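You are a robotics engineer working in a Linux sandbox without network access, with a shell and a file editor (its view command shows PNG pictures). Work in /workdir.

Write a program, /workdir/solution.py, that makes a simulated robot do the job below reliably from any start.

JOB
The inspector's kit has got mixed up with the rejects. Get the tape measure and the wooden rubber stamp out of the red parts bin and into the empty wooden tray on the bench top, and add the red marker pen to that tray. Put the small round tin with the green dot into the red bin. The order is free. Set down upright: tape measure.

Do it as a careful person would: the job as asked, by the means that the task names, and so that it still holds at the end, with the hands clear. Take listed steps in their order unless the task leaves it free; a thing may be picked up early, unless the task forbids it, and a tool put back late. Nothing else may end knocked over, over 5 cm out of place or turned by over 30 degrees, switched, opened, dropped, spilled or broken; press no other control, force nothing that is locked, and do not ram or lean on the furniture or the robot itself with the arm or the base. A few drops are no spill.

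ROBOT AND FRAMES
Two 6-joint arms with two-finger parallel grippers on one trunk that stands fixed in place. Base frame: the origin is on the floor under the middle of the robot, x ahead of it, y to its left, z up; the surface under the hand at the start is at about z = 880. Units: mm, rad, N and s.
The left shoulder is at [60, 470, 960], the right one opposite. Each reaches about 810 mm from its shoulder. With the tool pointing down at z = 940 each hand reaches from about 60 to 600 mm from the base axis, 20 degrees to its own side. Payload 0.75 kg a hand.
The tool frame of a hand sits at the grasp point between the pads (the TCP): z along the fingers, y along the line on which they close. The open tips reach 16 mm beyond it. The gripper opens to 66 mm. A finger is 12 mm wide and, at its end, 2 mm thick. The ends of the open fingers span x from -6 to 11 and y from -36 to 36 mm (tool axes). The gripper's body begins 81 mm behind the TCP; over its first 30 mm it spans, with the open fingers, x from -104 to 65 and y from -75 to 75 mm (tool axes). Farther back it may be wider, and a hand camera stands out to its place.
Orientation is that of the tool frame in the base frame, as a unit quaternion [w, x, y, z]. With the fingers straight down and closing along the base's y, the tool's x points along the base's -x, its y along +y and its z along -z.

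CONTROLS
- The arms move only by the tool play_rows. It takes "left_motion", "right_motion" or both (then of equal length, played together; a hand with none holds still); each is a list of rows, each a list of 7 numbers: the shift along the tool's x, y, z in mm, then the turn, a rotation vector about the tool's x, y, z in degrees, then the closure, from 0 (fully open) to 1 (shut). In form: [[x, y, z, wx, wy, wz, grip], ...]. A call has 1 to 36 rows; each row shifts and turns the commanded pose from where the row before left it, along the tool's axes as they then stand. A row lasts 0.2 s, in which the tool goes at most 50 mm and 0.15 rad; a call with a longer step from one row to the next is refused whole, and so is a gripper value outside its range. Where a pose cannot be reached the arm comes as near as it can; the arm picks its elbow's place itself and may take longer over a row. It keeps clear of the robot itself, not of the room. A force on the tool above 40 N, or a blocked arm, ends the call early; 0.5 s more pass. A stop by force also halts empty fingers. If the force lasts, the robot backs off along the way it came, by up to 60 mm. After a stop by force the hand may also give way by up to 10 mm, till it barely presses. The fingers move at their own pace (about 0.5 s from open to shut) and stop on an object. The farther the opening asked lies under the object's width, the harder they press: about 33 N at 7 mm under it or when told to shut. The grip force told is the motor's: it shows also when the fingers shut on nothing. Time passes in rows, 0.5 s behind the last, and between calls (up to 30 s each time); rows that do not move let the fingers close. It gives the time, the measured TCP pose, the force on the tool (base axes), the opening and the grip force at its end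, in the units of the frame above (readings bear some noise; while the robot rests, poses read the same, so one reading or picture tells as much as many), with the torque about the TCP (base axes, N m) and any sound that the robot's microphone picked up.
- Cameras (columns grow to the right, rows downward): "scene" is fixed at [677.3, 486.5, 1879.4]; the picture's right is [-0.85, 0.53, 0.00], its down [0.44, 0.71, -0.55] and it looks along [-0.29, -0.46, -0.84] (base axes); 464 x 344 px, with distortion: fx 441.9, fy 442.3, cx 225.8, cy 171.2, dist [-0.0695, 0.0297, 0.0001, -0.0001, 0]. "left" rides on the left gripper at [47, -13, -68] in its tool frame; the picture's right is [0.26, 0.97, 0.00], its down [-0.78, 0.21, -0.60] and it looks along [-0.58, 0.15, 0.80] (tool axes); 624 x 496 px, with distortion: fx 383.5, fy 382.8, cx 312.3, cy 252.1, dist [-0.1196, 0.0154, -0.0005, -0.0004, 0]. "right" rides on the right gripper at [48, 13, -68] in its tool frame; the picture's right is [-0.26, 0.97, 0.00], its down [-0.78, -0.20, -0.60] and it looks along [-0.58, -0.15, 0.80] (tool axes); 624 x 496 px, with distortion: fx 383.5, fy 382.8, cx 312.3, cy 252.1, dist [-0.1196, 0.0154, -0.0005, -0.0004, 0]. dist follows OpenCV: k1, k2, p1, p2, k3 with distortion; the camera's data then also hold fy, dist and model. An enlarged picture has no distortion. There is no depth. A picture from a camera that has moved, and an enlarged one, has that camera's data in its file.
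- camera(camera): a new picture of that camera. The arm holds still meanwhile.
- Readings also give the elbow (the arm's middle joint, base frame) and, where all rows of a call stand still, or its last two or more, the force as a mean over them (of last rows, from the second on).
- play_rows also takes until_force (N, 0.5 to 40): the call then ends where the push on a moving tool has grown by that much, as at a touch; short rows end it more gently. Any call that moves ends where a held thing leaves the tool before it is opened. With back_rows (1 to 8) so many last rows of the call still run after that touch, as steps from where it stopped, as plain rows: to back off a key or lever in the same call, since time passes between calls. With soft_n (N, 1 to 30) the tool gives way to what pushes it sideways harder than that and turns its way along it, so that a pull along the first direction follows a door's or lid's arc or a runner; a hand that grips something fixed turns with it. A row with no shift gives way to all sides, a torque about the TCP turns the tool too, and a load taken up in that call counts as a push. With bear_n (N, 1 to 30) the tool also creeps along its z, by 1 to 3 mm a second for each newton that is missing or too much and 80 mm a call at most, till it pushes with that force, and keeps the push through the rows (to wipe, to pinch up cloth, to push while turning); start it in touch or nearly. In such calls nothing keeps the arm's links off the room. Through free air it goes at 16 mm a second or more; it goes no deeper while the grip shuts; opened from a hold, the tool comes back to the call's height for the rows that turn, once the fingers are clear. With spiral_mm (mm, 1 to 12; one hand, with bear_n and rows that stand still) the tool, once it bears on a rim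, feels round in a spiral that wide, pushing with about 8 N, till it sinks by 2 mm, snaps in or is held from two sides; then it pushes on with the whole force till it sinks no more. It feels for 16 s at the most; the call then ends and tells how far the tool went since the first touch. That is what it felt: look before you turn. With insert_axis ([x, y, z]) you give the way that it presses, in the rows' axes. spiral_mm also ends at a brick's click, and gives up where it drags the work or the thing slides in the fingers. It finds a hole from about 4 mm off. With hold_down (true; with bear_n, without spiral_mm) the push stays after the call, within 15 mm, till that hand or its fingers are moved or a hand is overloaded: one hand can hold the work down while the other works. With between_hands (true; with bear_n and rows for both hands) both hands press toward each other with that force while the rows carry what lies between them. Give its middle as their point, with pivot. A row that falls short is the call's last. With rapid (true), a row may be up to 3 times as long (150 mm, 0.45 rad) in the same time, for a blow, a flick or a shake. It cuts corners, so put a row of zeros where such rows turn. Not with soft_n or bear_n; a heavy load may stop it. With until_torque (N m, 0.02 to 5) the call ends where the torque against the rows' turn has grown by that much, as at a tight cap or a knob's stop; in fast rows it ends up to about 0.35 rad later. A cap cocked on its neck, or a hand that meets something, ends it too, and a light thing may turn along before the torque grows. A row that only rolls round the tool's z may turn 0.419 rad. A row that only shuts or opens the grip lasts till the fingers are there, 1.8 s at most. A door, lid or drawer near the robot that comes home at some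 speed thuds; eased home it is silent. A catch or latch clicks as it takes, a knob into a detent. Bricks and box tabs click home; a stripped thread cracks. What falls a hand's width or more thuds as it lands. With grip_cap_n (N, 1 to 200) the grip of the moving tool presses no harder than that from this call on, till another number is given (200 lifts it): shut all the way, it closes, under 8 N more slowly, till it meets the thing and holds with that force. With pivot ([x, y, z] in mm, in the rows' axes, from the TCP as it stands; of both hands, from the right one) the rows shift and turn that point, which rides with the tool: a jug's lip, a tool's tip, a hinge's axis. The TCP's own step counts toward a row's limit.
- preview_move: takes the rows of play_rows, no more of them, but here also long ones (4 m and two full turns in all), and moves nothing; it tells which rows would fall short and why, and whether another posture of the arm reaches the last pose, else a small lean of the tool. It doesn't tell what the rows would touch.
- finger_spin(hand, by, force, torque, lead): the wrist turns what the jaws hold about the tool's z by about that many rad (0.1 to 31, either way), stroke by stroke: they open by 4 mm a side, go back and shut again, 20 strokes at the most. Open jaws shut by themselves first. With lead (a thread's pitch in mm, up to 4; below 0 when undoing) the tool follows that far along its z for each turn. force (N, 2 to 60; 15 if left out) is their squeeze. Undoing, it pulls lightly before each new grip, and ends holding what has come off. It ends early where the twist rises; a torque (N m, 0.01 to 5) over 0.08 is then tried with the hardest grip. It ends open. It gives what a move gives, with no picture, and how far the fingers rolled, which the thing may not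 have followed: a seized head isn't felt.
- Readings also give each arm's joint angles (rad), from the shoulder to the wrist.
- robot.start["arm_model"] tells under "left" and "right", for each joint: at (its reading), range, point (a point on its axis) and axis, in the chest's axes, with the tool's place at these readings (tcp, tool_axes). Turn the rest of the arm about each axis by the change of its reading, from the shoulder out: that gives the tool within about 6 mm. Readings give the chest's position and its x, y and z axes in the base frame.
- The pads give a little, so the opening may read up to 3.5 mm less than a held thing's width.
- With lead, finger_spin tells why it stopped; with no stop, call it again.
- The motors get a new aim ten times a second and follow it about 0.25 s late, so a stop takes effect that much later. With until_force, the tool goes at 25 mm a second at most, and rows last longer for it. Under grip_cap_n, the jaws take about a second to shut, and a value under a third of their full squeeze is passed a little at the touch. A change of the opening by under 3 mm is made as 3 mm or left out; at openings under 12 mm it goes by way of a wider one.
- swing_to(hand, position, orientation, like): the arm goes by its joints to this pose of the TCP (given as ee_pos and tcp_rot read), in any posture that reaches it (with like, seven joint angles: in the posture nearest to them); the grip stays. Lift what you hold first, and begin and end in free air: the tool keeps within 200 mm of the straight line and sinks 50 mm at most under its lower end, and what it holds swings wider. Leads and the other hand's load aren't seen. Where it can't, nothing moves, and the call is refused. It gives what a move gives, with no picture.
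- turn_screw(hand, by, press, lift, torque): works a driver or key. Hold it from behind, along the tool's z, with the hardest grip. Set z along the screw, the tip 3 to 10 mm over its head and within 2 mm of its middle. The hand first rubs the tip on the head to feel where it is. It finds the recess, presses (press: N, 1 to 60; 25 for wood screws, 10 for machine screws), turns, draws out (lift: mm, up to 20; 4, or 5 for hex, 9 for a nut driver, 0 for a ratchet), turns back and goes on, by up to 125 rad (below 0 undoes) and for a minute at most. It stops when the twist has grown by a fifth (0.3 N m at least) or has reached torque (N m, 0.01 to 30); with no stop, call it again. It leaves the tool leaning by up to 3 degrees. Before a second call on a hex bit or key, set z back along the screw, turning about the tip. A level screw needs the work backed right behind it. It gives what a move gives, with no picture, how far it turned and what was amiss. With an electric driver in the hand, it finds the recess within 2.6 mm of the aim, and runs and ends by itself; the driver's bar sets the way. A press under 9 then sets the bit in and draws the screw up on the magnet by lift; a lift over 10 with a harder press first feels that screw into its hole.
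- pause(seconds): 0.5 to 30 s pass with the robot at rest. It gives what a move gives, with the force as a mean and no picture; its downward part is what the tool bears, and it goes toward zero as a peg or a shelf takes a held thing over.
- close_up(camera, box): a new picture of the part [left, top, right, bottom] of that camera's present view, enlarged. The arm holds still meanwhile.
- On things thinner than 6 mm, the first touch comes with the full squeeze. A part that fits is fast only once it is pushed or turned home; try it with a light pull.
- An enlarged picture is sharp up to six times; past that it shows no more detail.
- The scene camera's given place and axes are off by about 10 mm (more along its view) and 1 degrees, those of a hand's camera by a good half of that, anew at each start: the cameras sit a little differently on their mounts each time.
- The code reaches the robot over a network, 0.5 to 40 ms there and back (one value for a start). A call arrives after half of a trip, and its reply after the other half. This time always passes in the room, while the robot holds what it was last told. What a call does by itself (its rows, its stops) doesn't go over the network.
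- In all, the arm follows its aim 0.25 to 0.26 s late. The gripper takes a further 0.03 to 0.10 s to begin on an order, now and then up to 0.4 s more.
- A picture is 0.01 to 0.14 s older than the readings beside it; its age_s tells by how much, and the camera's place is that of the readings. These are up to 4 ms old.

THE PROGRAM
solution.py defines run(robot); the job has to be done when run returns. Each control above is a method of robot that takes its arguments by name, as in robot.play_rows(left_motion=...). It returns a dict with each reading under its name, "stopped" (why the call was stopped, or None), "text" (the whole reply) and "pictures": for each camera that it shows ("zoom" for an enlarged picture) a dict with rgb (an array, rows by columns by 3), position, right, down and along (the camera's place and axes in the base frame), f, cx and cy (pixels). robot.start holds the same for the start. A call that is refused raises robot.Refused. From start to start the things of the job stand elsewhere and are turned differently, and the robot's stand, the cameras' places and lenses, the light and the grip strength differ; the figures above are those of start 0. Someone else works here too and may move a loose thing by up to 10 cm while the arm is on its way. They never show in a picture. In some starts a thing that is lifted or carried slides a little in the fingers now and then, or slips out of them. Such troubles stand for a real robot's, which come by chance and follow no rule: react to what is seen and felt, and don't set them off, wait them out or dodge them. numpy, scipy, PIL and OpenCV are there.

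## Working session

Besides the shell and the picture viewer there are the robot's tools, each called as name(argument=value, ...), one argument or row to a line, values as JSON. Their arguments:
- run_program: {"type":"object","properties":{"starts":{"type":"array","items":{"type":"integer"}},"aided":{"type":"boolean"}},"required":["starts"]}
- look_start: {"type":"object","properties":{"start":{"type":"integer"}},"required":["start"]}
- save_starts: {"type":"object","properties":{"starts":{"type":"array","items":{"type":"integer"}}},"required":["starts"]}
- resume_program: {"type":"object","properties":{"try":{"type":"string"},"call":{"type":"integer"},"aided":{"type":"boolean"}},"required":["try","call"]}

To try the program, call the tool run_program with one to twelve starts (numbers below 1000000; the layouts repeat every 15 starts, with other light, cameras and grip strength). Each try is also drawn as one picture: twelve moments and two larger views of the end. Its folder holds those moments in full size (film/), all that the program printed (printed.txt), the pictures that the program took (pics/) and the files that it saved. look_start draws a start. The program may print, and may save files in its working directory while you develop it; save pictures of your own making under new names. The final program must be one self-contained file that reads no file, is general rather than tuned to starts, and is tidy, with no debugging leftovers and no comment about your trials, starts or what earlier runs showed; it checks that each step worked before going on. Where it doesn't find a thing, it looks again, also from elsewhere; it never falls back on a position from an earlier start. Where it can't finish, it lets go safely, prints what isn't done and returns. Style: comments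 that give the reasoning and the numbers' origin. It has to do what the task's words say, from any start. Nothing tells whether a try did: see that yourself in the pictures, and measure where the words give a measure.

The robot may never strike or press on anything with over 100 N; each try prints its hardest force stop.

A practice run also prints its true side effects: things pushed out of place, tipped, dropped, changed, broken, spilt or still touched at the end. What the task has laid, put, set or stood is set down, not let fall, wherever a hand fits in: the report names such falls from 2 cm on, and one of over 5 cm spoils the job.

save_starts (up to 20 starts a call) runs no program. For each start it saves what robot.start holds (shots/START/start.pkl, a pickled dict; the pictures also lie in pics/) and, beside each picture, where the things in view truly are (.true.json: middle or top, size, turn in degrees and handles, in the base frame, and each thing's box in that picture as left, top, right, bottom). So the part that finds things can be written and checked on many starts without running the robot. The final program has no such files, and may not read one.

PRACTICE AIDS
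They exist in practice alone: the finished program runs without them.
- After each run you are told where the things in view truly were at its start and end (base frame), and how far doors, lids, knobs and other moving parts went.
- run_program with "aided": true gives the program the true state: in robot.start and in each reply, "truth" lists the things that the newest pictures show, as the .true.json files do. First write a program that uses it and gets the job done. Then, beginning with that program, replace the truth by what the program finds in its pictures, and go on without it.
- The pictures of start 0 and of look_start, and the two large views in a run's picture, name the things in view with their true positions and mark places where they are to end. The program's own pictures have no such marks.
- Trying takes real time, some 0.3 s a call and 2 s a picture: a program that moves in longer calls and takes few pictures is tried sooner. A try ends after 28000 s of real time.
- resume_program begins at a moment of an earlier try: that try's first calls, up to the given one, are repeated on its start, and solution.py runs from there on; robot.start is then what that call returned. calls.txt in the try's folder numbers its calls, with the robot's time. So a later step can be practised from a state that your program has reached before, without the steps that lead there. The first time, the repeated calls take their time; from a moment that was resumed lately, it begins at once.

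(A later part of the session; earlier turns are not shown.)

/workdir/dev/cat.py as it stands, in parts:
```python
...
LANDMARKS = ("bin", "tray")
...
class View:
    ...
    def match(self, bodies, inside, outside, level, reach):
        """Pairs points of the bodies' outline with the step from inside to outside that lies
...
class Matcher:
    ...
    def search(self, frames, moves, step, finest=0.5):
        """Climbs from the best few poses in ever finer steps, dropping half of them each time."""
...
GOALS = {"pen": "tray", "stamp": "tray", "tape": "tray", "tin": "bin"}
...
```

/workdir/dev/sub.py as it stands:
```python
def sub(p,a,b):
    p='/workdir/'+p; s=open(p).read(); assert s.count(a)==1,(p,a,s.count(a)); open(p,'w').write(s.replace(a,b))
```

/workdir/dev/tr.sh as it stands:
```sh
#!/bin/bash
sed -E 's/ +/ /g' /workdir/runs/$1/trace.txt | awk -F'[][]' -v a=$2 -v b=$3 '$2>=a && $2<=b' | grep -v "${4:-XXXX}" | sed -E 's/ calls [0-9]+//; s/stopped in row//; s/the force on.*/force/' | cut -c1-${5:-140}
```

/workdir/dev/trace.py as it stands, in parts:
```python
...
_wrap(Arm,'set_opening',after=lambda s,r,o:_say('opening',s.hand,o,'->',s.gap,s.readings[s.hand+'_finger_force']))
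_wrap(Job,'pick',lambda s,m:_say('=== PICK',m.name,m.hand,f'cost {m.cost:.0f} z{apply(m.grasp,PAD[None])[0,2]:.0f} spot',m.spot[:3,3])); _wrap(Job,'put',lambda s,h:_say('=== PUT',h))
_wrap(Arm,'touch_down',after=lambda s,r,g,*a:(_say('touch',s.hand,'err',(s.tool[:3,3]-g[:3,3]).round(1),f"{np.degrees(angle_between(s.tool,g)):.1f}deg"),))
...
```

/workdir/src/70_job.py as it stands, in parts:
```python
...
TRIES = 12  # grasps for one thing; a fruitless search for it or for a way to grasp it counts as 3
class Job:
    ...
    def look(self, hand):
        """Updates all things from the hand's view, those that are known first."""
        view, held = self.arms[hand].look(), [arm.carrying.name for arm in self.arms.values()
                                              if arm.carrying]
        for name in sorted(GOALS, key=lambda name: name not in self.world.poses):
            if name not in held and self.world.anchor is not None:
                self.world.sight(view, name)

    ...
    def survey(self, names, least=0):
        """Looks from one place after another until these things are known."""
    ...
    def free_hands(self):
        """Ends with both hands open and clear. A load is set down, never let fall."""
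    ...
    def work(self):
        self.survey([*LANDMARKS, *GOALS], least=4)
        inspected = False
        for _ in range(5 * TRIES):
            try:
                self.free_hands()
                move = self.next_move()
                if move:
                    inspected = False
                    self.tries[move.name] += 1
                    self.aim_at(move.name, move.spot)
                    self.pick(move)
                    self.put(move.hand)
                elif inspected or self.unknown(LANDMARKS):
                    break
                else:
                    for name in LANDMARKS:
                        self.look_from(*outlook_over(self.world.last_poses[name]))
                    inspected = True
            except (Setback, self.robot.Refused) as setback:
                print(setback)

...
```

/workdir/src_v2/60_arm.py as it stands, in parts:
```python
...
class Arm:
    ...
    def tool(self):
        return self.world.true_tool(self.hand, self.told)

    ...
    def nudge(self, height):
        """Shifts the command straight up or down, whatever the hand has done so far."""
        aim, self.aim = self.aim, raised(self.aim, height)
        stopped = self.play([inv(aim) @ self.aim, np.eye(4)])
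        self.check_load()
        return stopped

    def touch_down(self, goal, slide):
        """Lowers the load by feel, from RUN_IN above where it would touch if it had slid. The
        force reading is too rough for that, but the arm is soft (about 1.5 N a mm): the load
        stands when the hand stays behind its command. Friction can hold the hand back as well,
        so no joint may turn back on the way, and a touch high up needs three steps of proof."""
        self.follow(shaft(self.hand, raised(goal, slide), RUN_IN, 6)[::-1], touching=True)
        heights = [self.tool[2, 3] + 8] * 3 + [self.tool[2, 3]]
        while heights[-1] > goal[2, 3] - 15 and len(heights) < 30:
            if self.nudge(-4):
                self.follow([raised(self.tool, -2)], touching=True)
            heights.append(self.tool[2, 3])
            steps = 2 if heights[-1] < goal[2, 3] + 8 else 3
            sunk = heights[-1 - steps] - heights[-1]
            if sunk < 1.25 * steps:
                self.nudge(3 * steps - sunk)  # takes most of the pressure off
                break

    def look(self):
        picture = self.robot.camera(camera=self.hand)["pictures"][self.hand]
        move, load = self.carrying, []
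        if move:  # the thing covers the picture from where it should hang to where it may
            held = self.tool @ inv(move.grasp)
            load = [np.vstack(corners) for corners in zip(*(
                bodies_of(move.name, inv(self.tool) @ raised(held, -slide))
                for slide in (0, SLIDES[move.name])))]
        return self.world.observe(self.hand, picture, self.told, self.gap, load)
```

```bash
cd /workdir; for s in 18 31 32 12 0 10 11; do echo "-- $s"; grep -h "=== PICK\|TRUTH bin\|TRUTH tray\|SETBACK\|touch\|STOPPED" runs/015_start$s/trace.txt | sed -E 's/ +/ /g; s/stopped in row//; s/the force on.*/force/; s/ spot.*//; s/=== PICK//' | cut -c1-70 | awk 'NR>2' | paste -sd'|' ; done
```

```text
-- 18
[21]  pen right cost 1 z8|[44] touch right err [ 2.3 1.1 -1.3] 1.1deg|[48]  tape left cost 1 z35|[78] touch left err [-0.6 0.3 0. ] 0.5deg|[82]  stamp left cost 45 z58|[107] touch left err [-0.3 -2. 1. ] 1.8deg|[109] STOPPED  10 (left hand): force|[110] STOPPED  2 (left hand): force|[113]  tape left cost 27 z35|[127] STOPPED  2 (left hand): force|[128] STOPPED  2 (left hand): force|[143] touch left err [ 0.7 -1.7 0.4] 0.8deg|[147]  tin left cost 3 z7|[159] STOPPED  5 (left hand): the held thing left the tool; the comman|[159] SETBACK reach the tin slipped out of the fingers|[165]  tin left cost 4 z8|[186] touch left err [ 1.2 -2. -1. ] 0.7deg|[187] TRUTH bin [418.0, 70.0, 942.0] -90.0 0 880.0
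-- 31
[15]  pen right cost 1 z8|[35] touch right err [ 1.9 0.5 -0.1] 0.5deg|[39]  stamp left cost 5 z46|[77] touch left err [-0.4 0.7 -2.2] 0.3deg|[81]  tape left cost 2 z35|[111] touch left err [ 1.1 -0.7 -0.4] 0.6deg|[115]  tape left cost 6 z35|[129] STOPPED  2 (left hand): force|[130] STOPPED  2 (left hand): force|[135] STOPPED  4 (left hand): force|[136] STOPPED  3 (left hand): force|[145] touch left err [-1. 0.6 6.3] 0.5deg|[149]  tin left cost 3 z7|[162] STOPPED  7 (left hand): the held thing left the tool; the comman|[162] SETBACK reach the tin slipped out of the fingers|[168]  tin left cost 4 z8|[189] touch left err [ 2.4 -1.5 -0. ] 0.6deg|[191] TRUTH bin [469.0, 120.0, 942.0] -90.0 0 880.0
-- 32
[16]  pen right cost 1 z8|[36] touch right err [2.2 2.6 3.7] 1.0deg|[40]  tape left cost 10 z35|[72] touch left err [1.9 1. 5.1] 1.0deg|[75] STOPPED  1 (left hand): force|[77]  stamp left cost 10 z46|[78] STOPPED  3 (left hand): force|[101] STOPPED  2 (left hand): force|[111] touch left err [4.7 2.9 1.8] 1.7deg|[113] STOPPED  10 (left hand): force|[115] STOPPED  1 (left hand): force|[117]  tin left cost 3 z7|[123] SETBACK pick the tin is not where it was|[126]  tin left cost 3 z7|[150] touch left err [ 0.5 -1. -1.8] 0.5deg|[151] TRUTH bin [416.0, 123.0, 942.0] -90.0 0 880.0
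-- 12
[23]  pen right cost 1 z8|[45] touch right err [-0.5 1. -1.6] 0.2deg|[49]  stamp left cost 11 z46|[79] touch left err [-0.6 -0. 1.4] 1.6deg|[83]  tape right cost 108 z49|[102] STOPPED  5 (right hand): force|[103] STOPPED  3 (right hand): force|[122] touch right err [ 1.9 1.8 -1.1] 1.1deg|[126]  tin left cost 3 z8|[139] SETBACK pick the tin is not between the fingers|[142]  tin left cost 3 z7|[163] touch left err [ 0.7 -3. -0.2] 0.9deg
-- 0
[17]  pen right cost 1 z8|[36] touch right err [ 1.2 -0.2 1.4] 0.4deg|[40]  tape left cost 19 z39|[70] touch left err [ 0.6 -1.1 0.2] 1.2deg|[74]  tape right cost 12 z39|[101] touch right err [ 1.3 -0.5 6.9] 0.6deg|[105]  stamp left cost 30 z58|[124] STOPPED  2 (left hand): force|[135] TRUTH tray [450.0, -99.0, 893.0] 91.0 0 880.0|[137] touch left err [-0.3 -1.5 3.3] 2.0deg|[141]  tin left cost 4 z7|[142] STOPPED  3 (left hand): force|[167] touch left err [ 1.9 -1.7 -0.6] 1.1deg|[168] TRUTH bin [416.0, 72.0, 942.0] -90.0 0 880.0
-- 10
[21]  pen right cost 1 z8|[45] touch right err [2. 1.3 0. ] 1.0deg|[49]  tape left cost 2 z35|[77] touch left err [-0.1 -1.7 -1.6] 0.6deg|[81]  tape left cost 11 z35|[104] touch left err [-0.6 1.7 4.2] 0.4deg|[108]  stamp left cost 28 z58|[136] touch left err [-0.1 0. 0.6] 0.7deg|[140]  tin left cost 5 z7|[161] touch left err [ 0.7 -1.6 -0.2] 0.8deg|[162] TRUTH bin [417.0, 70.0, 942.0] -90.0 0 880.0
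-- 11
[17]  pen right cost 1 z8|[37] touch right err [-0. 1. -1.1] 0.6deg|[41]  stamp left cost 2 z46|[45] STOPPED  12 (left hand): force|[46] STOPPED  2 (left hand): force|[74] touch left err [ 2. -0.9 -1.4] 0.8deg|[78]  stamp left cost 6 z46|[97] STOPPED  3 (left hand): force|[98] STOPPED  4 (left hand): force|[110] touch left err [-0. -0.2 -0.4] 1.3deg|[114]  tape left cost 18 z39|[135] STOPPED  2 (left hand): force|[139] touch left err [-0.8 -0.6 15.5] 0.6deg|[141] STOPPED  10 (left hand): force|[142] STOPPED  3 (left hand): force|[145]  tape right cost 2 z35|[146] STOPPED  3 (left hand): force|[175] touch right err [-0.5 1.1 -2. ] 0.7deg|[179]  tin left cost 3 z7|[185] SETBACK pick the tin lies otherwise than planned for|[185]  tin left cost 7 z8|[197] SETBACK pick the tin is not between the fingers|[201]  tin left cost 7 z8|[210] SETBACK pick the tin is not between the fingers|[213]  tin left cost 6 z8|[222] SETBACK pick the tin is not between the fingers|[225]  tin left cost 6 z8|[233] SETBACK pick the tin is not between the fingers|[236]  tin left cost 6 z8|[244] SETBACK pick the tin is not between the fingers|[247]  tin left cost 6 z8|[255] SETBACK pick the tin is not between the fingers|[258]  tin left cost 6 z8|[267] SETBACK pick the tin is not between the fingers|[270]  tin left cost 9 z8|[279] SETBACK pick the tin is not between the fingers|[282]  tin left cost 6 z8|[290] SETBACK pick the tin is not between the fingers|[293]  tin left cost 6 z8|[301] SETBACK pick the tin is not between the fingers|[304]  tin left cost 9 z8|[316] SETBACK pick the tin is not between the fingers
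```

```bash
cd /workdir; cat > dev/rel.py <<'E'
"""each release: the load's foot height and tilt before opening, and its fall / shift after"""
import sys,glob,re,numpy as np
for d in sorted(sum((glob.glob(f'/workdir/runs/{a}*') for a in sys.argv[1:]),[])):
    L=open(d+'/trace.txt').read().split('\n'); T={}; name=None; out=[]; pend=None
    for l in L:
        m=re.match(r'\[(\d+)\]\s+TRUTH (\w+) \[(.*?)\] (\S+) (\S+) (\S+)',l)
        if m: T[m[2]]=(np.array(eval(m[3])),float(m[4]),float(m[5]),float(m[6]))
        m=re.search(r'PICK (\w+)',l)
        if m and not pend: name=m[1]
        m=re.match(r'\[(\d+)\] touch \w+ err \[(.*)\]',l)
        if m: pend=(m[1],float(m[2].split()[2]),T.get(name),{k:T.get(k) for k in ('bin','tray')})
        if pend and ' look ' in l:
            n,e,b,C=pend; a=T.get(name); pend=None
            if b is None: continue
            fall=b[3]-a[3]; sh=np.linalg.norm((a[0]-b[0])[:2]); c=[f'{k}+{np.linalg.norm(T[k][0]-C[k][0]):.0f}' for k in C if C[k] and np.linalg.norm(T[k][0]-C[k][0])>1.5]
            if abs(fall)>1.5 or sh>3 or c or (b[2]>3 and name!='pen') or abs(e)>8: out.append(f"{name}@{n} err{e:.0f} fall{fall:.0f} shift{sh:.0f} tilt{b[2]:.0f}>{a[2]:.0f} {' '.join(c)}")
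    print(d.split('/')[-1],' | '.join(out))
E
python3 dev/rel.py 015; dev/tr.sh 015_start11 133 141; dev/tr.sh 015_start32 148 154
```

```text
015_start0 tin@167 err-1 fall0 shift2 tilt0>0 bin+4
015_start10 tape@104 err4 fall3 shift0 tilt0>1  | stamp@136 err1 fall2 shift0 tilt1>0  | tin@161 err-0 fall0 shift3 tilt0>0 bin+3
015_start11 tape@139 err16 fall15 shift1 tilt0>1 
015_start12 
015_start18 tin@186 err-1 fall0 shift1 tilt0>0 bin+2
015_start31 
015_start32 stamp@111 err2 fall2 shift1 tilt1>0  | tin@150 err-2 fall0 shift3 tilt0>0 bin+5
015_start4 stamp@172 err29 fall36 shift8 tilt1>0 bin+9 tray+3
[133] TRUTH tape [284.0, -66.0, 939.0] -89.0 0 905.0 | held-model [ 4. -0. 0.] tilt 0 gap 31.6
[134] TRUTH tape [284.0, -66.0, 933.0] -89.0 0 899.0 | held-model [4. 0. 0.] tilt 1 gap 31.6
[135] STOPPED  2 (left hand): force
[135] TRUTH tape [283.0, -65.0, 927.0] -89.0 1 893.0 | held-model [ 3. -1. -0.] tilt 1 gap 31.6
[136] TRUTH tape [284.0, -66.0, 938.0] -89.0 0 904.0 | held-model [4. 0. 1.] tilt 0 gap 31.6
[137] TRUTH tape [285.0, -68.0, 935.0] -89.0 0 901.0 | held-model [ 4. -0. 0.] tilt 0 gap 31.6
[138] TRUTH tape [285.0, -68.0, 929.0] -89.0 0 896.0 | held-model [ 4. -0. 0.] tilt 0 gap 31.6
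[139] TRUTH tape [284.0, -67.0, 929.0] -89.0 0 895.0 | held-model [ 4. -1. 0.] tilt 1 gap 31.6
[139] touch left err [-0.8 -0.6 15.5] 0.6deg
[140] TRUTH tape [283.0, -67.0, 913.0] -90.0 1 880.0
[140] opening left 48.0 -> 47.6 0.1
[141] STOPPED  10 (left hand): force
[148] TRUTH tin [426.0, 136.0, 891.0] -14.0 0 884.0 | held-model [3. 2. 1.] tilt 0 gap 49.3
[150] touch left err [ 0.5 -1. -1.8] 0.5deg
[151] TRUTH tin [424.0, 138.0, 891.0] -14.0 0 884.0
[151] TRUTH bin [416.0, 123.0, 942.0] -90.0 0 880.0
[151] opening left 66.0 -> 65.5 0.0
[152] move left [423.9 136. 966.5] yaw60 lean10 side-1 err [-0.7 1.6 -5.5] 0.7deg gap 66.1 F [ -2. 3. -10.]
[153] opening left 66.0 -> 66.1 0.1
[154] look left [423.3 137.5 961.6] yaw60 lean10 side-0 gap 66.1 n=0 med=0.00 bin [416.2 119.2] -0 tray [391.2 -71. ] -14
[154] sight tin [420.3 136.2 891. ] 75 tilt 0 q1.86 s1.00 
```

```bash
cd /workdir; grep -l "bear_n" -r src_v1 dev runs/*/solution.py runs/*/calls.txt 2>/dev/null | head; cat dev/t21.py; python3 dev/t21.py 015_start11 131 140;  python3 dev/t21.py 015_start0 122 137
```

```text
from common import *
run,a,b=sys.argv[1],int(sys.argv[2]),int(sys.argv[3])
C=[c for c in load(run) if c[0]!='world']
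for n in range(a,b+1):
    k,kw,r=C[n]
    if k!='play_rows': print(n,k); continue
    h='left' if 'left_motion' in kw else 'right'; T=told_pose(r,h); rows=np.array(kw[h+'_motion']); q,reach=inverse(h,T)
    print(n,len(rows),'cmd',(T[:3,:3]@rows[:,:3].sum(0)).round(1),'pos',T[:3,3].round(1),'F',np.round(r[h+'_contact_force']),'q',np.array(r[h+'_joint angles']).round(3)[:3]*1000,f'r{reach:.0f}',r['stopped'] or '')
131 camera
132 6 cmd [ -1.1   0.1 -17.3] pos [286.7 -58.7 959.3] F [ 13. -30.   5.] q [1171.  862.    0.] r597 
133 2 cmd [-0.   0.1 -4. ] pos [286.1 -59.  952.1] F [ 14. -34.   4.] q [1171.  860.    0.] r595 
134 2 cmd [-0.1  0.1 -4. ] pos [286.3 -59.3 945.9] F [ 15. -36.   4.] q [1171.  859.    0.] r594 
135 2 cmd [-0.1  0.1 -4. ] pos [285.7 -57.6 940.5] F [-14.  30. -11.] q [1171.  857.    0.] r592 stopped in row 2 (left hand): the force on the tool passed its limit at 40 N (the readings are from after the stop); the commanded pose is now the measured one
136 2 cmd [-0.3 -2.6  9.9] pos [286.3 -59.4 950.6] F [-13.  31. -12.] q [1171.  860.    0.] r595 
137 2 cmd [ 0. -0. -4.] pos [287.1 -60.9 948.1] F [  6. -14.   5.] q [1171.  859.    0.] r594 
138 2 cmd [ 0.  0. -4.] pos [287.  -60.7 942.3] F [  5. -11.   4.] q [1173.  857.    0.] r593 
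139 2 cmd [-0.  -0.   5.4] pos [286.3 -59.5 942.4] F [-6. 17. -9.] q [1173.  859.    0.] r593 
140 2 cmd [0. 0. 0.] pos [285.6 -59.7 942.6] F [ 0. -0. -1.] q [1173.  859.    0.] r593 
122 10 cmd [  -4.1   14.2 -116.5] pos [ 368.   -80.6 1008. ] F [ 3. -7.  8.] q [1161.  791.    0.] r593 
123 2 cmd [-4.3 -0.1 -5.7] pos [366.5 -78.8 998.1] F [-14.  33. -10.] q [1162.  812.    0.] r594 
124 2 cmd [-1.9  1.3 24.1] pos [364.8 -80.5 998. ] F [  6. -14.   5.] q [1166.  798.    0.] r592 stopped in row 2 (left hand): the force on the tool passed its limit at 40 N (the readings are from after the stop); the commanded pose is now the measured one
125 2 cmd [ 0.6  2.8 34.2] pos [ 365.   -79.4 1010.3] F [ 10. -26.   4.] q [1162.  778.    0.] r593 
126 2 cmd [  0.   -2.  -31.1] pos [ 366.4  -79.1 1010.2] F [ 1. -1.  5.] q [1162.  782.    0.] r593 
127 2 cmd [-1.3 -0.7 -8.2] pos [365.1 -81.2 997.5] F [-14.  32. -11.] q [1164.  812.    0.] r594 
128 camera
129 6 cmd [ -0.1   3.  -13.6] pos [365.6 -79.9 984.8] F [-14.  33.  -9.] q [1166.  819.    0.] r593 
130 2 cmd [ 0. -0. -4.] pos [365.8 -80.3 984.6] F [ 3. -9.  7.] q [1166.  819.    0.] r592 
131 2 cmd [-0. -0. -4.] pos [365.6 -80.9 977.6] F [  4. -11.   7.] q [1166.  817.    0.] r591 
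132 2 cmd [-0. -0. -4.] pos [365.5 -81.  973.8] F [ 3. -9.  7.] q [1166.  817.    0.] r590 
133 2 cmd [-0. -0. -4.] pos [365.5 -81.2 967.4] F [  4. -14.   7.] q [1166.  815.    0.] r588 
134 2 cmd [-0.  0. -4.] pos [365.4 -80.7 961.6] F [  6. -15.   6.] q [1166.  815.    0.] r587 
135 2 cmd [ 0. -0. -4.] pos [365.5 -81.6 959.3] F [ 10. -26.  13.] q [1168.  815.    0.] r586 
136 2 cmd [ 0. -0. -4.] pos [365.5 -81.6 959.2] F [ 10. -26.  14.] q [1168.  806.    0.] r585 
137 2 cmd [-0.   0.   3.5] pos [365.5 -81.7 959.3] F [0. 0. 2.] q [1168.  806.    0.] r585 
```

```bash
cd /workdir; dev/tr.sh 015_start12 132 141 "move\|opening"; PYTHONPATH=dev python3 - <<'E'
from sub import sub
s=open('/workdir/src/60_arm.py').read()
a=s.index('        heights = [self.tool[2, 3] + 8] * 3'); b=s.index('    def look(self):')
s=s[:a]+'''        heights, stops = [self.tool[2, 3] - goal[2, 3]], 0
        while heights[-1] > -15 and len(heights) < 30:
            stopped = self.nudge(-4)
            heights.append(self.tool[2, 3] - goal[2, 3])
            if stopped:  # friction may have done that, so the proof begins anew
                heights, stops = heights[-1:], stops + 1
                if heights[-1] < 4 or stops == 5:
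                    break
            steps = 2 if heights[-1] < 8 else 3
            sunk = heights[-1 - steps] - heights[-1] if len(heights) > steps else np.inf
            if sunk < 1.25 * steps:
                self.nudge(3 * steps - sunk)  # takes most of the pressure off
                break

'''+s[b:]
open('/workdir/src/60_arm.py','w').write(s)
sub('src/70_job.py','''        self.survey([*LANDMARKS, *GOALS], least=4)
        inspected = False
        for _ in range(5 * TRIES):
            try:
                self.free_hands()
''','''        surveyed = inspected = False
        for _ in range(5 * TRIES):
            try:
                if not surveyed:  # four views from different sides calibrate both arms
                    self.survey([*LANDMARKS, *GOALS], least=4)
                    surveyed = True
                self.free_hands()
''')
E
./mk.sh
```

```text
[132] look left [429.6 360.5 954.4] yaw-45 lean15 side0 gap 65.9 n=32 med=0.21 bin [417.9 71.8] 0 tray [ 404.3 -109.3] 2
[132] sight tin [440.5 365.5 887. ] 0 tilt 0 q1.04 s1.00 
[134] look left [440.1 364.5 953.3] yaw-45 lean15 side-0 gap 65.9 n=32 med=0.21 bin [417.9 71.8] 0 tray [ 404.3 -109.3] 2
[134] sight tin [436.5 367. 887. ] 0 tilt 0 q1.92 s1.00 
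[136] TRUTH tin [390.0, 284.0, 887.0] 125.0 0 880.0
[139] look left [437.1 365.6 899.9] yaw-45 lean15 side-0 gap 65.9 n=32 med=0.21 bin [417.9 71.8] 0 tray [ 404.3 -109.3] 2
[139] missing tin
[139] SETBACK pick the tin is not between the fingers
1707 solution.py
```

run_program(
  starts=[4,11,37,38,39,40,41,42],
  aided=true,
)

```text
start 4: the program ran to its end; ended at 255 s after 130 calls; force stops 0; side effects: green-dot desiccant tin was let fall 3 cm into its place; picture: runs/016_start4/film.png
truly, at the start (base frame, mm): tape measure middle [380.0, 70.0, 917.0], turned -90.0 degrees; wooden tray top [409.0, -111.0, 884.0], turned 99.0 degrees; rubber stamp middle [465.0, 70.0, 923.0], turned -90.0 degrees; marker pen middle [432.0, -421.0, 889.0], turned 138.0 degrees; green-dot desiccant tin middle [342.0, 317.0, 887.0], turned 131.0 degrees; reject bin top [420.0, 70.0, 884.0], turned -90.0 degrees; empty wooden tray middle [409.0, -111.0, 893.0], turned 99.0 degrees; bench scale tare button middle [562.0, 370.0, 944.0], slid to -0.0 (shut 0.0, open 2.0); reject bin middle [420.0, 70.0, 942.0], turned -90.0 degrees; left bench drawer middle [399.0, 450.0, 752.0], slid to 0.0 (shut 0.0, open 360.0)
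truly, at the end (base frame, mm): tape measure middle [383.0, 70.0, 917.0], turned -91.0 degrees; wooden tray top [408.0, -110.0, 884.0], turned 99.0 degrees; rubber stamp middle [400.0, -76.0, 928.0], turned 174.0 degrees; marker pen middle [399.0, -126.0, 898.0], turned -171.0 degrees; green-dot desiccant tin middle [466.0, 44.0, 891.0], turned 160.0 degrees; reject bin top [423.0, 70.0, 884.0], turned -91.0 degrees; bench scale tare button middle [562.0, 370.0, 944.0], slid to -0.0 (shut 0.0, open 2.0); brass cartridge middle [592.0, -300.0, 897.0], turned 3.0 degrees; brass cartridge middle [592.0, -560.0, 893.0], turned 3.0 degrees; brass cartridge middle [613.0, -560.0, 893.0], turned 3.0 degrees; left bench drawer middle [399.0, 450.0, 752.0], slid to 0.0 (shut 0.0, open 360.0); right bench drawer middle [399.0, -450.0, 752.0], slid to 0.0 (shut 0.0, open 360.0); metal frame middle [700.0, -300.0, 1045.0], turned -90.0 degrees; brass cartridge middle [614.0, -300.0, 897.0], turned 3.0 degrees; brass cartridge middle [635.0, -300.0, 897.0], turned 3.0 degrees; brass cartridge middle [635.0, -560.0, 893.0], turned 3.0 degrees
truly, parts that move: bench scale tare button slides from 0 (shut) to 2 (open) mm: -0 at the start, -0 to -0 on the way, -0 at the end; left bench drawer slides from 0 (shut) to 360 (open) mm: 0 at the start, 0 to 0 on the way, 0 at the end; right bench drawer slides from 0 (shut) to 360 (open) mm: 0 at the start, 0 to 0 on the way, 0 at the end
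the marker pen is not where it was
Not done: the tape measure was not seen in its place in the tray.

start 11: the program ran to its end; ended at 386 s after 219 calls; force stops 6, the hardest at 40 N; side effects: none; picture: runs/016_start11/film.png
truly, at the start (base frame, mm): tape measure middle [380.0, 70.0, 917.0], turned -90.0 degrees; wooden tray top [351.0, -192.0, 884.0], turned 146.0 degrees; rubber stamp middle [465.0, 70.0, 923.0], turned -90.0 degrees; marker pen middle [457.0, -427.0, 889.0], turned 97.0 degrees; green-dot desiccant tin middle [446.0, 283.0, 887.0], turned -27.0 degrees; reject bin top [420.0, 70.0, 884.0], turned -90.0 degrees; empty wooden tray middle [351.0, -192.0, 893.0], turned 146.0 degrees; bench scale tare button middle [562.0, 370.0, 944.0], slid to -0.0 (shut 0.0, open 2.0); reject bin middle [420.0, 70.0, 942.0], turned -90.0 degrees; metal frame middle [700.0, -300.0, 1045.0], turned -90.0 degrees; brass cartridge middle [592.0, -300.0, 897.0], turned 3.0 degrees; brass cartridge middle [614.0, -300.0, 897.0], turned 3.0 degrees; left bench drawer middle [399.0, 450.0, 752.0], slid to 0.0 (shut 0.0, open 360.0)
truly, at the end (base frame, mm): tape measure middle [363.0, -134.0, 922.0], turned -126.0 degrees; wooden tray top [352.0, -193.0, 884.0], turned 146.0 degrees; rubber stamp middle [306.0, -197.0, 928.0], turned -125.0 degrees; marker pen middle [375.0, -198.0, 898.0], turned -124.0 degrees; green-dot desiccant tin middle [410.0, 52.0, 891.0], turned -58.0 degrees; reject bin top [415.0, 71.0, 884.0], turned -90.0 degrees; bench scale tare button middle [562.0, 370.0, 944.0], slid to -0.0 (shut 0.0, open 2.0); empty wooden tray middle [352.0, -193.0, 893.0], turned 146.0 degrees; brass cartridge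 middle [592.0, -300.0, 897.0], turned 3.0 degrees; brass cartridge middle [592.0, -560.0, 893.0], turned 3.0 degrees; brass cartridge middle [613.0, -560.0, 893.0], turned 3.0 degrees; right bench drawer middle [399.0, -450.0, 752.0], slid to 0.0 (shut 0.0, open 360.0); metal frame middle [700.0, -300.0, 1045.0], turned -90.0 degrees; left bench drawer middle [399.0, 450.0, 752.0], slid to 0.0 (shut 0.0, open 360.0); brass cartridge middle [614.0, -300.0, 897.0], turned 3.0 degrees; brass cartridge middle [635.0, -300.0, 897.0], turned 3.0 degrees
truly, parts that move: bench scale tare button slides from 0 (shut) to 2 (open) mm: -0 at the start, -0 to -0 on the way, -0 at the end; left bench drawer slides from 0 (shut) to 360 (open) mm: 0 at the start, 0 to 0 on the way, 0 at the end; right bench drawer slides from 0 (shut) to 360 (open) mm: 0 at the start, 0 to 0 on the way, 0 at the end

start 37: the program ran to its end; ended at 305 s after 172 calls; force stops 0; side effects: none; picture: runs/016_start37/film.png
truly, at the start (base frame, mm): tape measure middle [380.0, 170.0, 917.0], turned -90.0 degrees; wooden tray top [420.0, -30.0, 884.0], turned -90.0 degrees; rubber stamp middle [465.0, 170.0, 923.0], turned -90.0 degrees; marker pen middle [364.0, -209.0, 889.0], turned -143.0 degrees; green-dot desiccant tin middle [350.0, 334.0, 887.0], turned 89.0 degrees; reject bin top [420.0, 170.0, 884.0], turned -90.0 degrees; reject bin middle [420.0, 170.0, 942.0], turned -90.0 degrees; empty wooden tray middle [420.0, -30.0, 893.0], turned -90.0 degrees; brass cartridge middle [592.0, -460.0, 893.0], turned 3.0 degrees; brass cartridge middle [614.0, -460.0, 893.0], turned 3.0 degrees; brass cartridge middle [635.0, -460.0, 893.0], turned 3.0 degrees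; brass cartridge middle [657.0, -460.0, 893.0], turned 3.0 degrees; brass cartridge middle [614.0, -660.0, 893.0], turned 3.0 degrees; brass cartridge middle [592.0, -660.0, 893.0], turned 3.0 degrees
truly, at the end (base frame, mm): tape measure middle [354.0, -7.0, 922.0], turned 180.0 degrees; wooden tray top [420.0, -35.0, 884.0], turned -90.0 degrees; rubber stamp middle [436.0, 3.0, 928.0], turned -159.0 degrees; marker pen middle [412.0, -50.0, 898.0], turned 0.0 degrees; green-dot desiccant tin middle [412.0, 141.0, 891.0], turned 134.0 degrees; reject bin top [415.0, 170.0, 884.0], turned -90.0 degrees; bench scale tare button middle [561.0, 470.0, 944.0], slid to -0.0 (shut 0.0, open 2.0); reject bin middle [415.0, 170.0, 942.0], turned -90.0 degrees; brass cartridge middle [592.0, -460.0, 893.0], turned 3.0 degrees; brass cartridge middle [614.0, -460.0, 893.0], turned 3.0 degrees; brass cartridge middle [635.0, -460.0, 893.0], turned 3.0 degrees; right bench drawer middle [399.0, -350.0, 752.0], slid to 0.0 (shut 0.0, open 360.0); left bench drawer middle [399.0, 550.0, 752.0], slid to 0.0 (shut 0.0, open 360.0); brass cartridge middle [657.0, -460.0, 893.0], turned 3.0 degrees; lot 2208 steel can middle [696.0, 310.0, 971.0], turned 90.0 degrees; brass cartridge middle [592.0, -200.0, 897.0], turned 3.0 degrees
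truly, parts that move: left bench drawer slides from 0 (shut) to 360 (open) mm: 0 at the start, 0 to 0 on the way, 0 at the end; bench scale tare button slides from 0 (shut) to 2 (open) mm: -0 at the start, -0 to -0 on the way, -0 at the end; right bench drawer slides from 0 (shut) to 360 (open) mm: 0 at the start, 0 to 0 on the way, 0 at the end
the marker pen is not between the fingers
the marker pen is not where it was

start 38: the program ran to its end; ended at 384 s after 191 calls; force stops 0; side effects: none; picture: runs/016_start38/film.png
truly, at the start (base frame, mm): tape measure middle [380.0, 120.0, 917.0], turned -90.0 degrees; wooden tray top [420.0, -80.0, 884.0], turned -90.0 degrees; rubber stamp middle [465.0, 120.0, 923.0], turned -90.0 degrees; marker pen middle [473.0, -350.0, 889.0], turned -158.0 degrees; green-dot desiccant tin middle [472.0, 265.0, 887.0], turned -83.0 degrees; reject bin top [420.0, 120.0, 884.0], turned -90.0 degrees; reject bin middle [420.0, 120.0, 942.0], turned -90.0 degrees; brass cartridge middle [592.0, -510.0, 893.0], turned 3.0 degrees; empty wooden tray middle [420.0, -80.0, 893.0], turned -90.0 degrees; brass cartridge middle [614.0, -510.0, 893.0], turned 3.0 degrees; brass cartridge middle [635.0, -510.0, 893.0], turned 3.0 degrees; brass cartridge middle [592.0, -250.0, 897.0], turned 3.0 degrees; brass cartridge middle [657.0, -510.0, 893.0], turned 3.0 degrees
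truly, at the end (base frame, mm): tape measure middle [486.0, -56.0, 922.0], turned -16.0 degrees; wooden tray top [421.0, -79.0, 884.0], turned -90.0 degrees; rubber stamp middle [402.0, -47.0, 928.0], turned 174.0 degrees; marker pen middle [429.0, -100.0, 898.0], turned -179.0 degrees; green-dot desiccant tin middle [428.0, 97.0, 891.0], turned -127.0 degrees; reject bin top [420.0, 120.0, 884.0], turned -90.0 degrees; bench scale tare button middle [561.0, 420.0, 944.0], slid to -0.0 (shut 0.0, open 2.0); brass cartridge middle [592.0, -510.0, 893.0], turned 3.0 degrees; reject bin middle [420.0, 120.0, 942.0], turned -90.0 degrees; brass cartridge middle [614.0, -510.0, 893.0], turned 3.0 degrees; right bench drawer middle [399.0, -400.0, 752.0], slid to 0.0 (shut 0.0, open 360.0); left bench drawer middle [399.0, 500.0, 752.0], slid to 0.0 (shut 0.0, open 360.0); brass cartridge middle [592.0, -250.0, 897.0], turned 3.0 degrees; brass cartridge middle [635.0, -510.0, 893.0], turned 3.0 degrees; brass cartridge middle [657.0, -510.0, 893.0], turned 3.0 degrees; metal frame middle [700.0, -250.0, 1045.0], turned -90.0 degrees
truly, parts that move: bench scale tare button slides from 0 (shut) to 2 (open) mm: -0 at the start, -0 to -0 on the way, -0 at the end; left bench drawer slides from 0 (shut) to 360 (open) mm: 0 at the start, 0 to 0 on the way, 0 at the end; right bench drawer slides from 0 (shut) to 360 (open) mm: 0 at the start, 0 to 0 on the way, 0 at the end
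the tape measure slipped out of the fingers

start 39: the program ran to its end; ended at 337 s after 189 calls; force stops 11, the hardest at 40 N; side effects: none; picture: runs/016_start39/film.png
truly, at the start (base frame, mm): tape measure middle [380.0, 120.0, 917.0], turned -90.0 degrees; wooden tray top [420.0, -80.0, 884.0], turned -90.0 degrees; rubber stamp middle [465.0, 120.0, 923.0], turned -90.0 degrees; marker pen middle [355.0, -263.0, 889.0], turned -64.0 degrees; green-dot desiccant tin middle [315.0, 301.0, 887.0], turned -176.0 degrees; bench scale tare button middle [561.0, 420.0, 944.0], slid to -0.0 (shut 0.0, open 2.0); brass cartridge middle [592.0, -510.0, 893.0], turned 3.0 degrees; brass cartridge middle [614.0, -510.0, 893.0], turned 3.0 degrees; left bench drawer middle [399.0, 500.0, 752.0], slid to 0.0 (shut 0.0, open 360.0); right bench drawer middle [399.0, -400.0, 752.0], slid to 0.0 (shut 0.0, open 360.0); brass cartridge middle [635.0, -510.0, 893.0], turned 3.0 degrees; brass cartridge middle [592.0, -250.0, 897.0], turned 3.0 degrees; reject bin middle [420.0, 120.0, 942.0], turned -90.0 degrees; brass cartridge middle [657.0, -510.0, 893.0], turned 3.0 degrees
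truly, at the end (base frame, mm): tape measure middle [438.0, -48.0, 922.0], turned 0.0 degrees; wooden tray top [420.0, -80.0, 884.0], turned -90.0 degrees; rubber stamp middle [350.0, -45.0, 928.0], turned -178.0 degrees; marker pen middle [416.0, -104.0, 898.0], turned 0.0 degrees; green-dot desiccant tin middle [413.0, 143.0, 891.0], turned -147.0 degrees; reject bin top [419.0, 120.0, 884.0], turned -90.0 degrees; bench scale tare button middle [561.0, 420.0, 944.0], slid to -0.0 (shut 0.0, open 2.0); brass cartridge middle [592.0, -510.0, 893.0], turned 3.0 degrees; brass cartridge middle [614.0, -510.0, 893.0], turned 3.0 degrees; reject bin middle [419.0, 120.0, 942.0], turned -90.0 degrees; left bench drawer middle [399.0, 500.0, 752.0], slid to 0.0 (shut 0.0, open 360.0); right bench drawer middle [399.0, -400.0, 752.0], slid to 0.0 (shut 0.0, open 360.0); brass cartridge middle [635.0, -510.0, 893.0], turned 3.0 degrees; brass cartridge middle [592.0, -250.0, 897.0], turned 3.0 degrees; brass cartridge middle [657.0, -510.0, 893.0], turned 3.0 degrees; metal frame middle [700.0, -250.0, 1045.0], turned -90.0 degrees
truly, parts that move: bench scale tare button slides from 0 (shut) to 2 (open) mm: -0 at the start, -0 to -0 on the way, -0 at the end; left bench drawer slides from 0 (shut) to 360 (open) mm: 0 at the start, 0 to 0 on the way, 0 at the end; right bench drawer slides from 0 (shut) to 360 (open) mm: 0 at the start, 0 to 0 on the way, 0 at the end

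start 40: the program ran to its end; ended at 212 s after 108 calls; force stops 0; side effects: green-dot desiccant tin was let fall 2 cm into its place; picture: runs/016_start40/film.png
truly, at the start (base frame, mm): tape measure middle [380.0, 70.0, 917.0], turned -90.0 degrees; wooden tray top [420.0, -130.0, 884.0], turned -90.0 degrees; rubber stamp middle [465.0, 70.0, 923.0], turned -90.0 degrees; marker pen middle [363.0, -269.0, 889.0], turned -179.0 degrees; green-dot desiccant tin middle [369.0, 200.0, 887.0], turned -163.0 degrees; reject bin top [420.0, 70.0, 884.0], turned -90.0 degrees; empty wooden tray middle [420.0, -130.0, 893.0], turned -90.0 degrees; bench scale tare button middle [561.0, 370.0, 944.0], slid to -0.0 (shut 0.0, open 2.0); reject bin middle [420.0, 70.0, 942.0], turned -90.0 degrees; left bench drawer middle [399.0, 450.0, 752.0], slid to 0.0 (shut 0.0, open 360.0)
truly, at the end (base frame, mm): tape measure middle [381.0, 70.0, 917.0], turned -90.0 degrees; wooden tray top [420.0, -130.0, 884.0], turned -90.0 degrees; rubber stamp middle [388.0, -90.0, 928.0], turned 164.0 degrees; marker pen middle [435.0, -225.0, 889.0], turned 177.0 degrees; green-dot desiccant tin middle [469.0, 43.0, 891.0], turned -172.0 degrees; reject bin top [421.0, 70.0, 884.0], turned -90.0 degrees; bench scale tare button middle [561.0, 370.0, 944.0], slid to -0.0 (shut 0.0, open 2.0); brass cartridge middle [592.0, -560.0, 893.0], turned 3.0 degrees; brass cartridge middle [592.0, -300.0, 897.0], turned 3.0 degrees; brass cartridge middle [614.0, -560.0, 893.0], turned 3.0 degrees; left bench drawer middle [399.0, 450.0, 752.0], slid to 0.0 (shut 0.0, open 360.0); right bench drawer middle [399.0, -450.0, 752.0], slid to 0.0 (shut 0.0, open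 360.0); metal frame middle [700.0, -300.0, 1045.0], turned -90.0 degrees; brass cartridge middle [614.0, -300.0, 897.0], turned 3.0 degrees; brass cartridge middle [635.0, -560.0, 893.0], turned 3.0 degrees; brass cartridge middle [635.0, -300.0, 897.0], turned 3.0 degrees
truly, parts that move: bench scale tare button slides from 0 (shut) to 2 (open) mm: -0 at the start, -0 to -0 on the way, -0 at the end; left bench drawer slides from 0 (shut) to 360 (open) mm: 0 at the start, 0 to 0 on the way, 0 at the end; right bench drawer slides from 0 (shut) to 360 (open) mm: 0 at the start, 0 to 0 on the way, 0 at the end
the marker pen lies otherwise than planned for
Not done: the marker pen was not seen in its place in the tray.
Not done: the tape measure was not seen in its place in the tray.

start 41: the program ran to its end; ended at 412 s after 232 calls; force stops 12, the hardest at 40 N; side effects: none; picture: runs/016_start41/film.png
truly, at the start (base frame, mm): tape measure middle [380.0, 70.0, 917.0], turned -90.0 degrees; wooden tray top [351.0, -192.0, 884.0], turned 146.0 degrees; rubber stamp middle [465.0, 70.0, 923.0], turned -90.0 degrees; marker pen middle [457.0, -427.0, 889.0], turned 97.0 degrees; green-dot desiccant tin middle [446.0, 283.0, 887.0], turned -27.0 degrees; reject bin top [420.0, 70.0, 884.0], turned -90.0 degrees; empty wooden tray middle [351.0, -192.0, 893.0], turned 146.0 degrees; bench scale tare button middle [561.0, 370.0, 944.0], slid to -0.0 (shut 0.0, open 2.0); reject bin middle [420.0, 70.0, 942.0], turned -90.0 degrees; left bench drawer middle [399.0, 450.0, 752.0], slid to 0.0 (shut 0.0, open 360.0)
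truly, at the end (base frame, mm): tape measure middle [300.0, -226.0, 922.0], turned -78.0 degrees; wooden tray top [352.0, -192.0, 884.0], turned 146.0 degrees; rubber stamp middle [351.0, -154.0, 928.0], turned -95.0 degrees; marker pen middle [377.0, -197.0, 898.0], turned -124.0 degrees; green-dot desiccant tin middle [415.0, 53.0, 891.0], turned -57.0 degrees; reject bin top [418.0, 70.0, 884.0], turned -90.0 degrees; bench scale tare button middle [561.0, 370.0, 944.0], slid to -0.0 (shut 0.0, open 2.0); empty wooden tray middle [352.0, -192.0, 893.0], turned 146.0 degrees; brass cartridge middle [592.0, -300.0, 897.0], turned 3.0 degrees; brass cartridge middle [592.0, -560.0, 893.0], turned 3.0 degrees; brass cartridge middle [614.0, -560.0, 893.0], turned 3.0 degrees; left bench drawer middle [399.0, 450.0, 752.0], slid to 0.0 (shut 0.0, open 360.0); metal frame middle [700.0, -300.0, 1045.0], turned -90.0 degrees; right bench drawer middle [399.0, -450.0, 752.0], slid to 0.0 (shut 0.0, open 360.0); brass cartridge middle [614.0, -300.0, 897.0], turned 3.0 degrees; brass cartridge middle [635.0, -300.0, 897.0], turned 3.0 degrees
truly, parts that move: bench scale tare button slides from 0 (shut) to 2 (open) mm: -0 at the start, -0 to -0 on the way, -0 at the end; left bench drawer slides from 0 (shut) to 360 (open) mm: 0 at the start, 0 to 0 on the way, 0 at the end; right bench drawer slides from 0 (shut) to 360 (open) mm: 0 at the start, 0 to 0 on the way, 0 at the end

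start 42: the program ran to its end; ended at 343 s after 174 calls; force stops 0; side effects: none; picture: runs/016_start42/film.png
truly, at the start (base frame, mm): tape measure middle [380.0, 70.0, 917.0], turned -90.0 degrees; wooden tray top [405.0, -110.0, 884.0], turned 92.0 degrees; rubber stamp middle [465.0, 70.0, 923.0], turned -90.0 degrees; marker pen middle [299.0, -297.0, 889.0], turned -109.0 degrees; green-dot desiccant tin middle [438.0, 367.0, 887.0], turned 128.0 degrees; reject bin top [420.0, 70.0, 884.0], turned -90.0 degrees; bench scale tare button middle [561.0, 370.0, 944.0], slid to -0.0 (shut 0.0, open 2.0); brass cartridge middle [592.0, -560.0, 893.0], turned 3.0 degrees; brass cartridge middle [614.0, -560.0, 893.0], turned 3.0 degrees; right bench drawer middle [399.0, -450.0, 752.0], slid to 0.0 (shut 0.0, open 360.0); left bench drawer middle [399.0, 450.0, 752.0], slid to 0.0 (shut 0.0, open 360.0); brass cartridge middle [592.0, -300.0, 897.0], turned 3.0 degrees; metal frame middle [700.0, -300.0, 1045.0], turned -90.0 degrees; brass cartridge middle [635.0, -560.0, 893.0], turned 3.0 degrees; lot card middle [600.0, 640.0, 881.0], turned -90.0 degrees; brass cartridge middle [657.0, -560.0, 893.0], turned 3.0 degrees
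truly, at the end (base frame, mm): tape measure middle [437.0, -84.0, 922.0], turned -162.0 degrees; wooden tray top [405.0, -110.0, 884.0], turned 92.0 degrees; rubber stamp middle [352.0, -83.0, 928.0], turned 172.0 degrees; marker pen middle [401.0, -133.0, 898.0], turned -178.0 degrees; green-dot desiccant tin middle [415.0, 44.0, 891.0], turned 76.0 degrees; reject bin top [420.0, 70.0, 884.0], turned -90.0 degrees; bench scale tare button middle [561.0, 370.0, 944.0], slid to -0.0 (shut 0.0, open 2.0); brass cartridge middle [592.0, -300.0, 897.0], turned 3.0 degrees; brass cartridge middle [592.0, -560.0, 893.0], turned 3.0 degrees; left bench drawer middle [399.0, 450.0, 752.0], slid to 0.0 (shut 0.0, open 360.0); brass cartridge middle [614.0, -560.0, 893.0], turned 3.0 degrees; metal frame middle [700.0, -300.0, 1045.0], turned -90.0 degrees; right bench drawer middle [399.0, -450.0, 752.0], slid to 0.0 (shut 0.0, open 360.0); brass cartridge middle [614.0, -300.0, 897.0], turned 3.0 degrees; brass cartridge middle [635.0, -560.0, 893.0], turned 3.0 degrees; brass cartridge middle [657.0, -560.0, 893.0], turned 3.0 degrees
truly, parts that move: bench scale tare button slides from 0 (shut) to 2 (open) mm: -0 at the start, -0 to -0 on the way, -0 at the end; right bench drawer slides from 0 (shut) to 360 (open) mm: 0 at the start, 0 to 0 on the way, 0 at the end; left bench drawer slides from 0 (shut) to 360 (open) mm: 0 at the start, 0 to 0 on the way, 0 at the end
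the marker pen is not where it was
the marker pen is not between the fingers
```

```bash
cd /workdir; python3 dev/rel.py 016; dev/tr.sh 016_start40 12 60 "move\|opening\|held-model" 150
```

```text
016_start11 tin@205 err-0 fall0 shift3 tilt0>0 bin+5
016_start37 pen@65 err-2 fall2 shift2 tilt2>18 tray+5 | tin@157 err-0 fall0 shift4 tilt0>0 bin+5
016_start38 stamp@151 err6 fall4 shift1 tilt1>0 
016_start39 
016_start4 tin@114 err33 fall31 shift1 tilt3>0 
016_start40 tin@93 err32 fall31 shift0 tilt4>0 
016_start41 tin@218 err0 fall0 shift1 tilt1>0 bin+2
016_start42 
[17] look right [ 341.4 -144.1 1132.9] yaw-0 lean0 side-0 gap 66.0 n=124 med=0.17 bin [413.1 76.3] -179 tray [ 415.6 -124.2] 1
[17] sight pen [ 362.5 -265.2 889. ] -178 tilt 0 q1.36 s1.00 
[17] === PICK pen right cost 2 z8 spot [ 409.8 -140.3 889. ]
[19] TRUTH pen [415.0, -237.0, 889.0] 177.0 0 880.0
[20] TRUTH pen [435.0, -225.0, 889.0] 177.0 0 880.0
[21] look right [ 366.2 -264.8 950.5] yaw2 lean-20 side-0 gap 66.0 n=79 med=0.12 bin [414.3 77.3] -179 tray [ 417. -123.2] 1
[21] sight pen [ 433.9 -220.1 889. ] 177 tilt 0 q0.53 s0.06 FOUND q1.87
[21] SETBACK pick the marker pen lies otherwise than planned for
[24] look right [ 354.3 -240.2 1136.3] yaw-0 lean0 side0 gap 66.0 n=137 med=0.33 bin [414.9 77.7] -179 tray [ 417.6 -122.7] 1
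[24] sight pen [ 434.4 -219.1 889. ] 177 tilt 0 q1.75 s1.00 
[26] look right [ 352.1 -239.8 1138. ] yaw-0 lean0 side0 gap 66.0 n=133 med=0.20 bin [415.1 77.9] -179 tray [ 417.9 -122.6] 1
[26] sight pen [ 434.9 -219.1 889. ] 177 tilt 0 q1.77 s1.00 
[28] look right [ 354.6 -240.5 1138.6] yaw-0 lean0 side0 gap 66.0 n=141 med=0.17 bin [415.3 78.1] -179 tray [ 418. -122.5] 1
[28] sight pen [ 434.9 -219.6 889. ] 177 tilt 0 q1.76 s1.00 
[30] look right [ 355.2 -239.4 1135.1] yaw-0 lean0 side0 gap 66.0 n=142 med=0.16 bin [415.4 78.2] -179 tray [ 418.1 -122.4] 1
[30] sight pen [ 434.9 -219.4 889. ] 176 tilt 0 q1.75 s1.00 
[30] === PICK stamp left cost 43 z58 spot [411.6 -82.5 889. ]
[36] look left [ 455.1 77.3 1004.3] yaw-162 lean-25 side-0 gap 66.0 n=26 med=0.11 bin [415.5 78.2] -179 tray [ 418.2 -122.4] 1
[36] sight stamp [464.2 76.8 923. ] 90 tilt 0 q1.94 s1.00 
[40] look left [456.7 75.6 949.6] yaw-165 lean-25 side0 gap 50.0 n=0 med=0.00 bin [415.5 78.2] -179 tray [ 418.2 -122.4] 1
[40] sight stamp [462.2 75.8 923. ] 88 tilt 0 q1.33 s0.96 
[41] TRUTH stamp [465.0, 71.0, 923.0] -90.0 0 884.0
[42] === PUT left
[47] look left [ 408.5 -73.2 1003.4] yaw106 lean-29 side-1 gap 25.9 n=140 med=0.12 bin [416.2 77. ] -179 tray [ 419.8 -123.7] 1
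[51] look left [ 391.8 -74.6 1003.6] yaw91 lean-29 side-2 gap 25.9 n=114 med=0.40 bin [416.2 77.1] -179 tray [ 419.6 -123.8] 1
[59] touch left err [-2.2 -0.6 3.7] 2.0deg
[60] TRUTH stamp [388.0, -90.0, 928.0] 164.0 0 889.0
```

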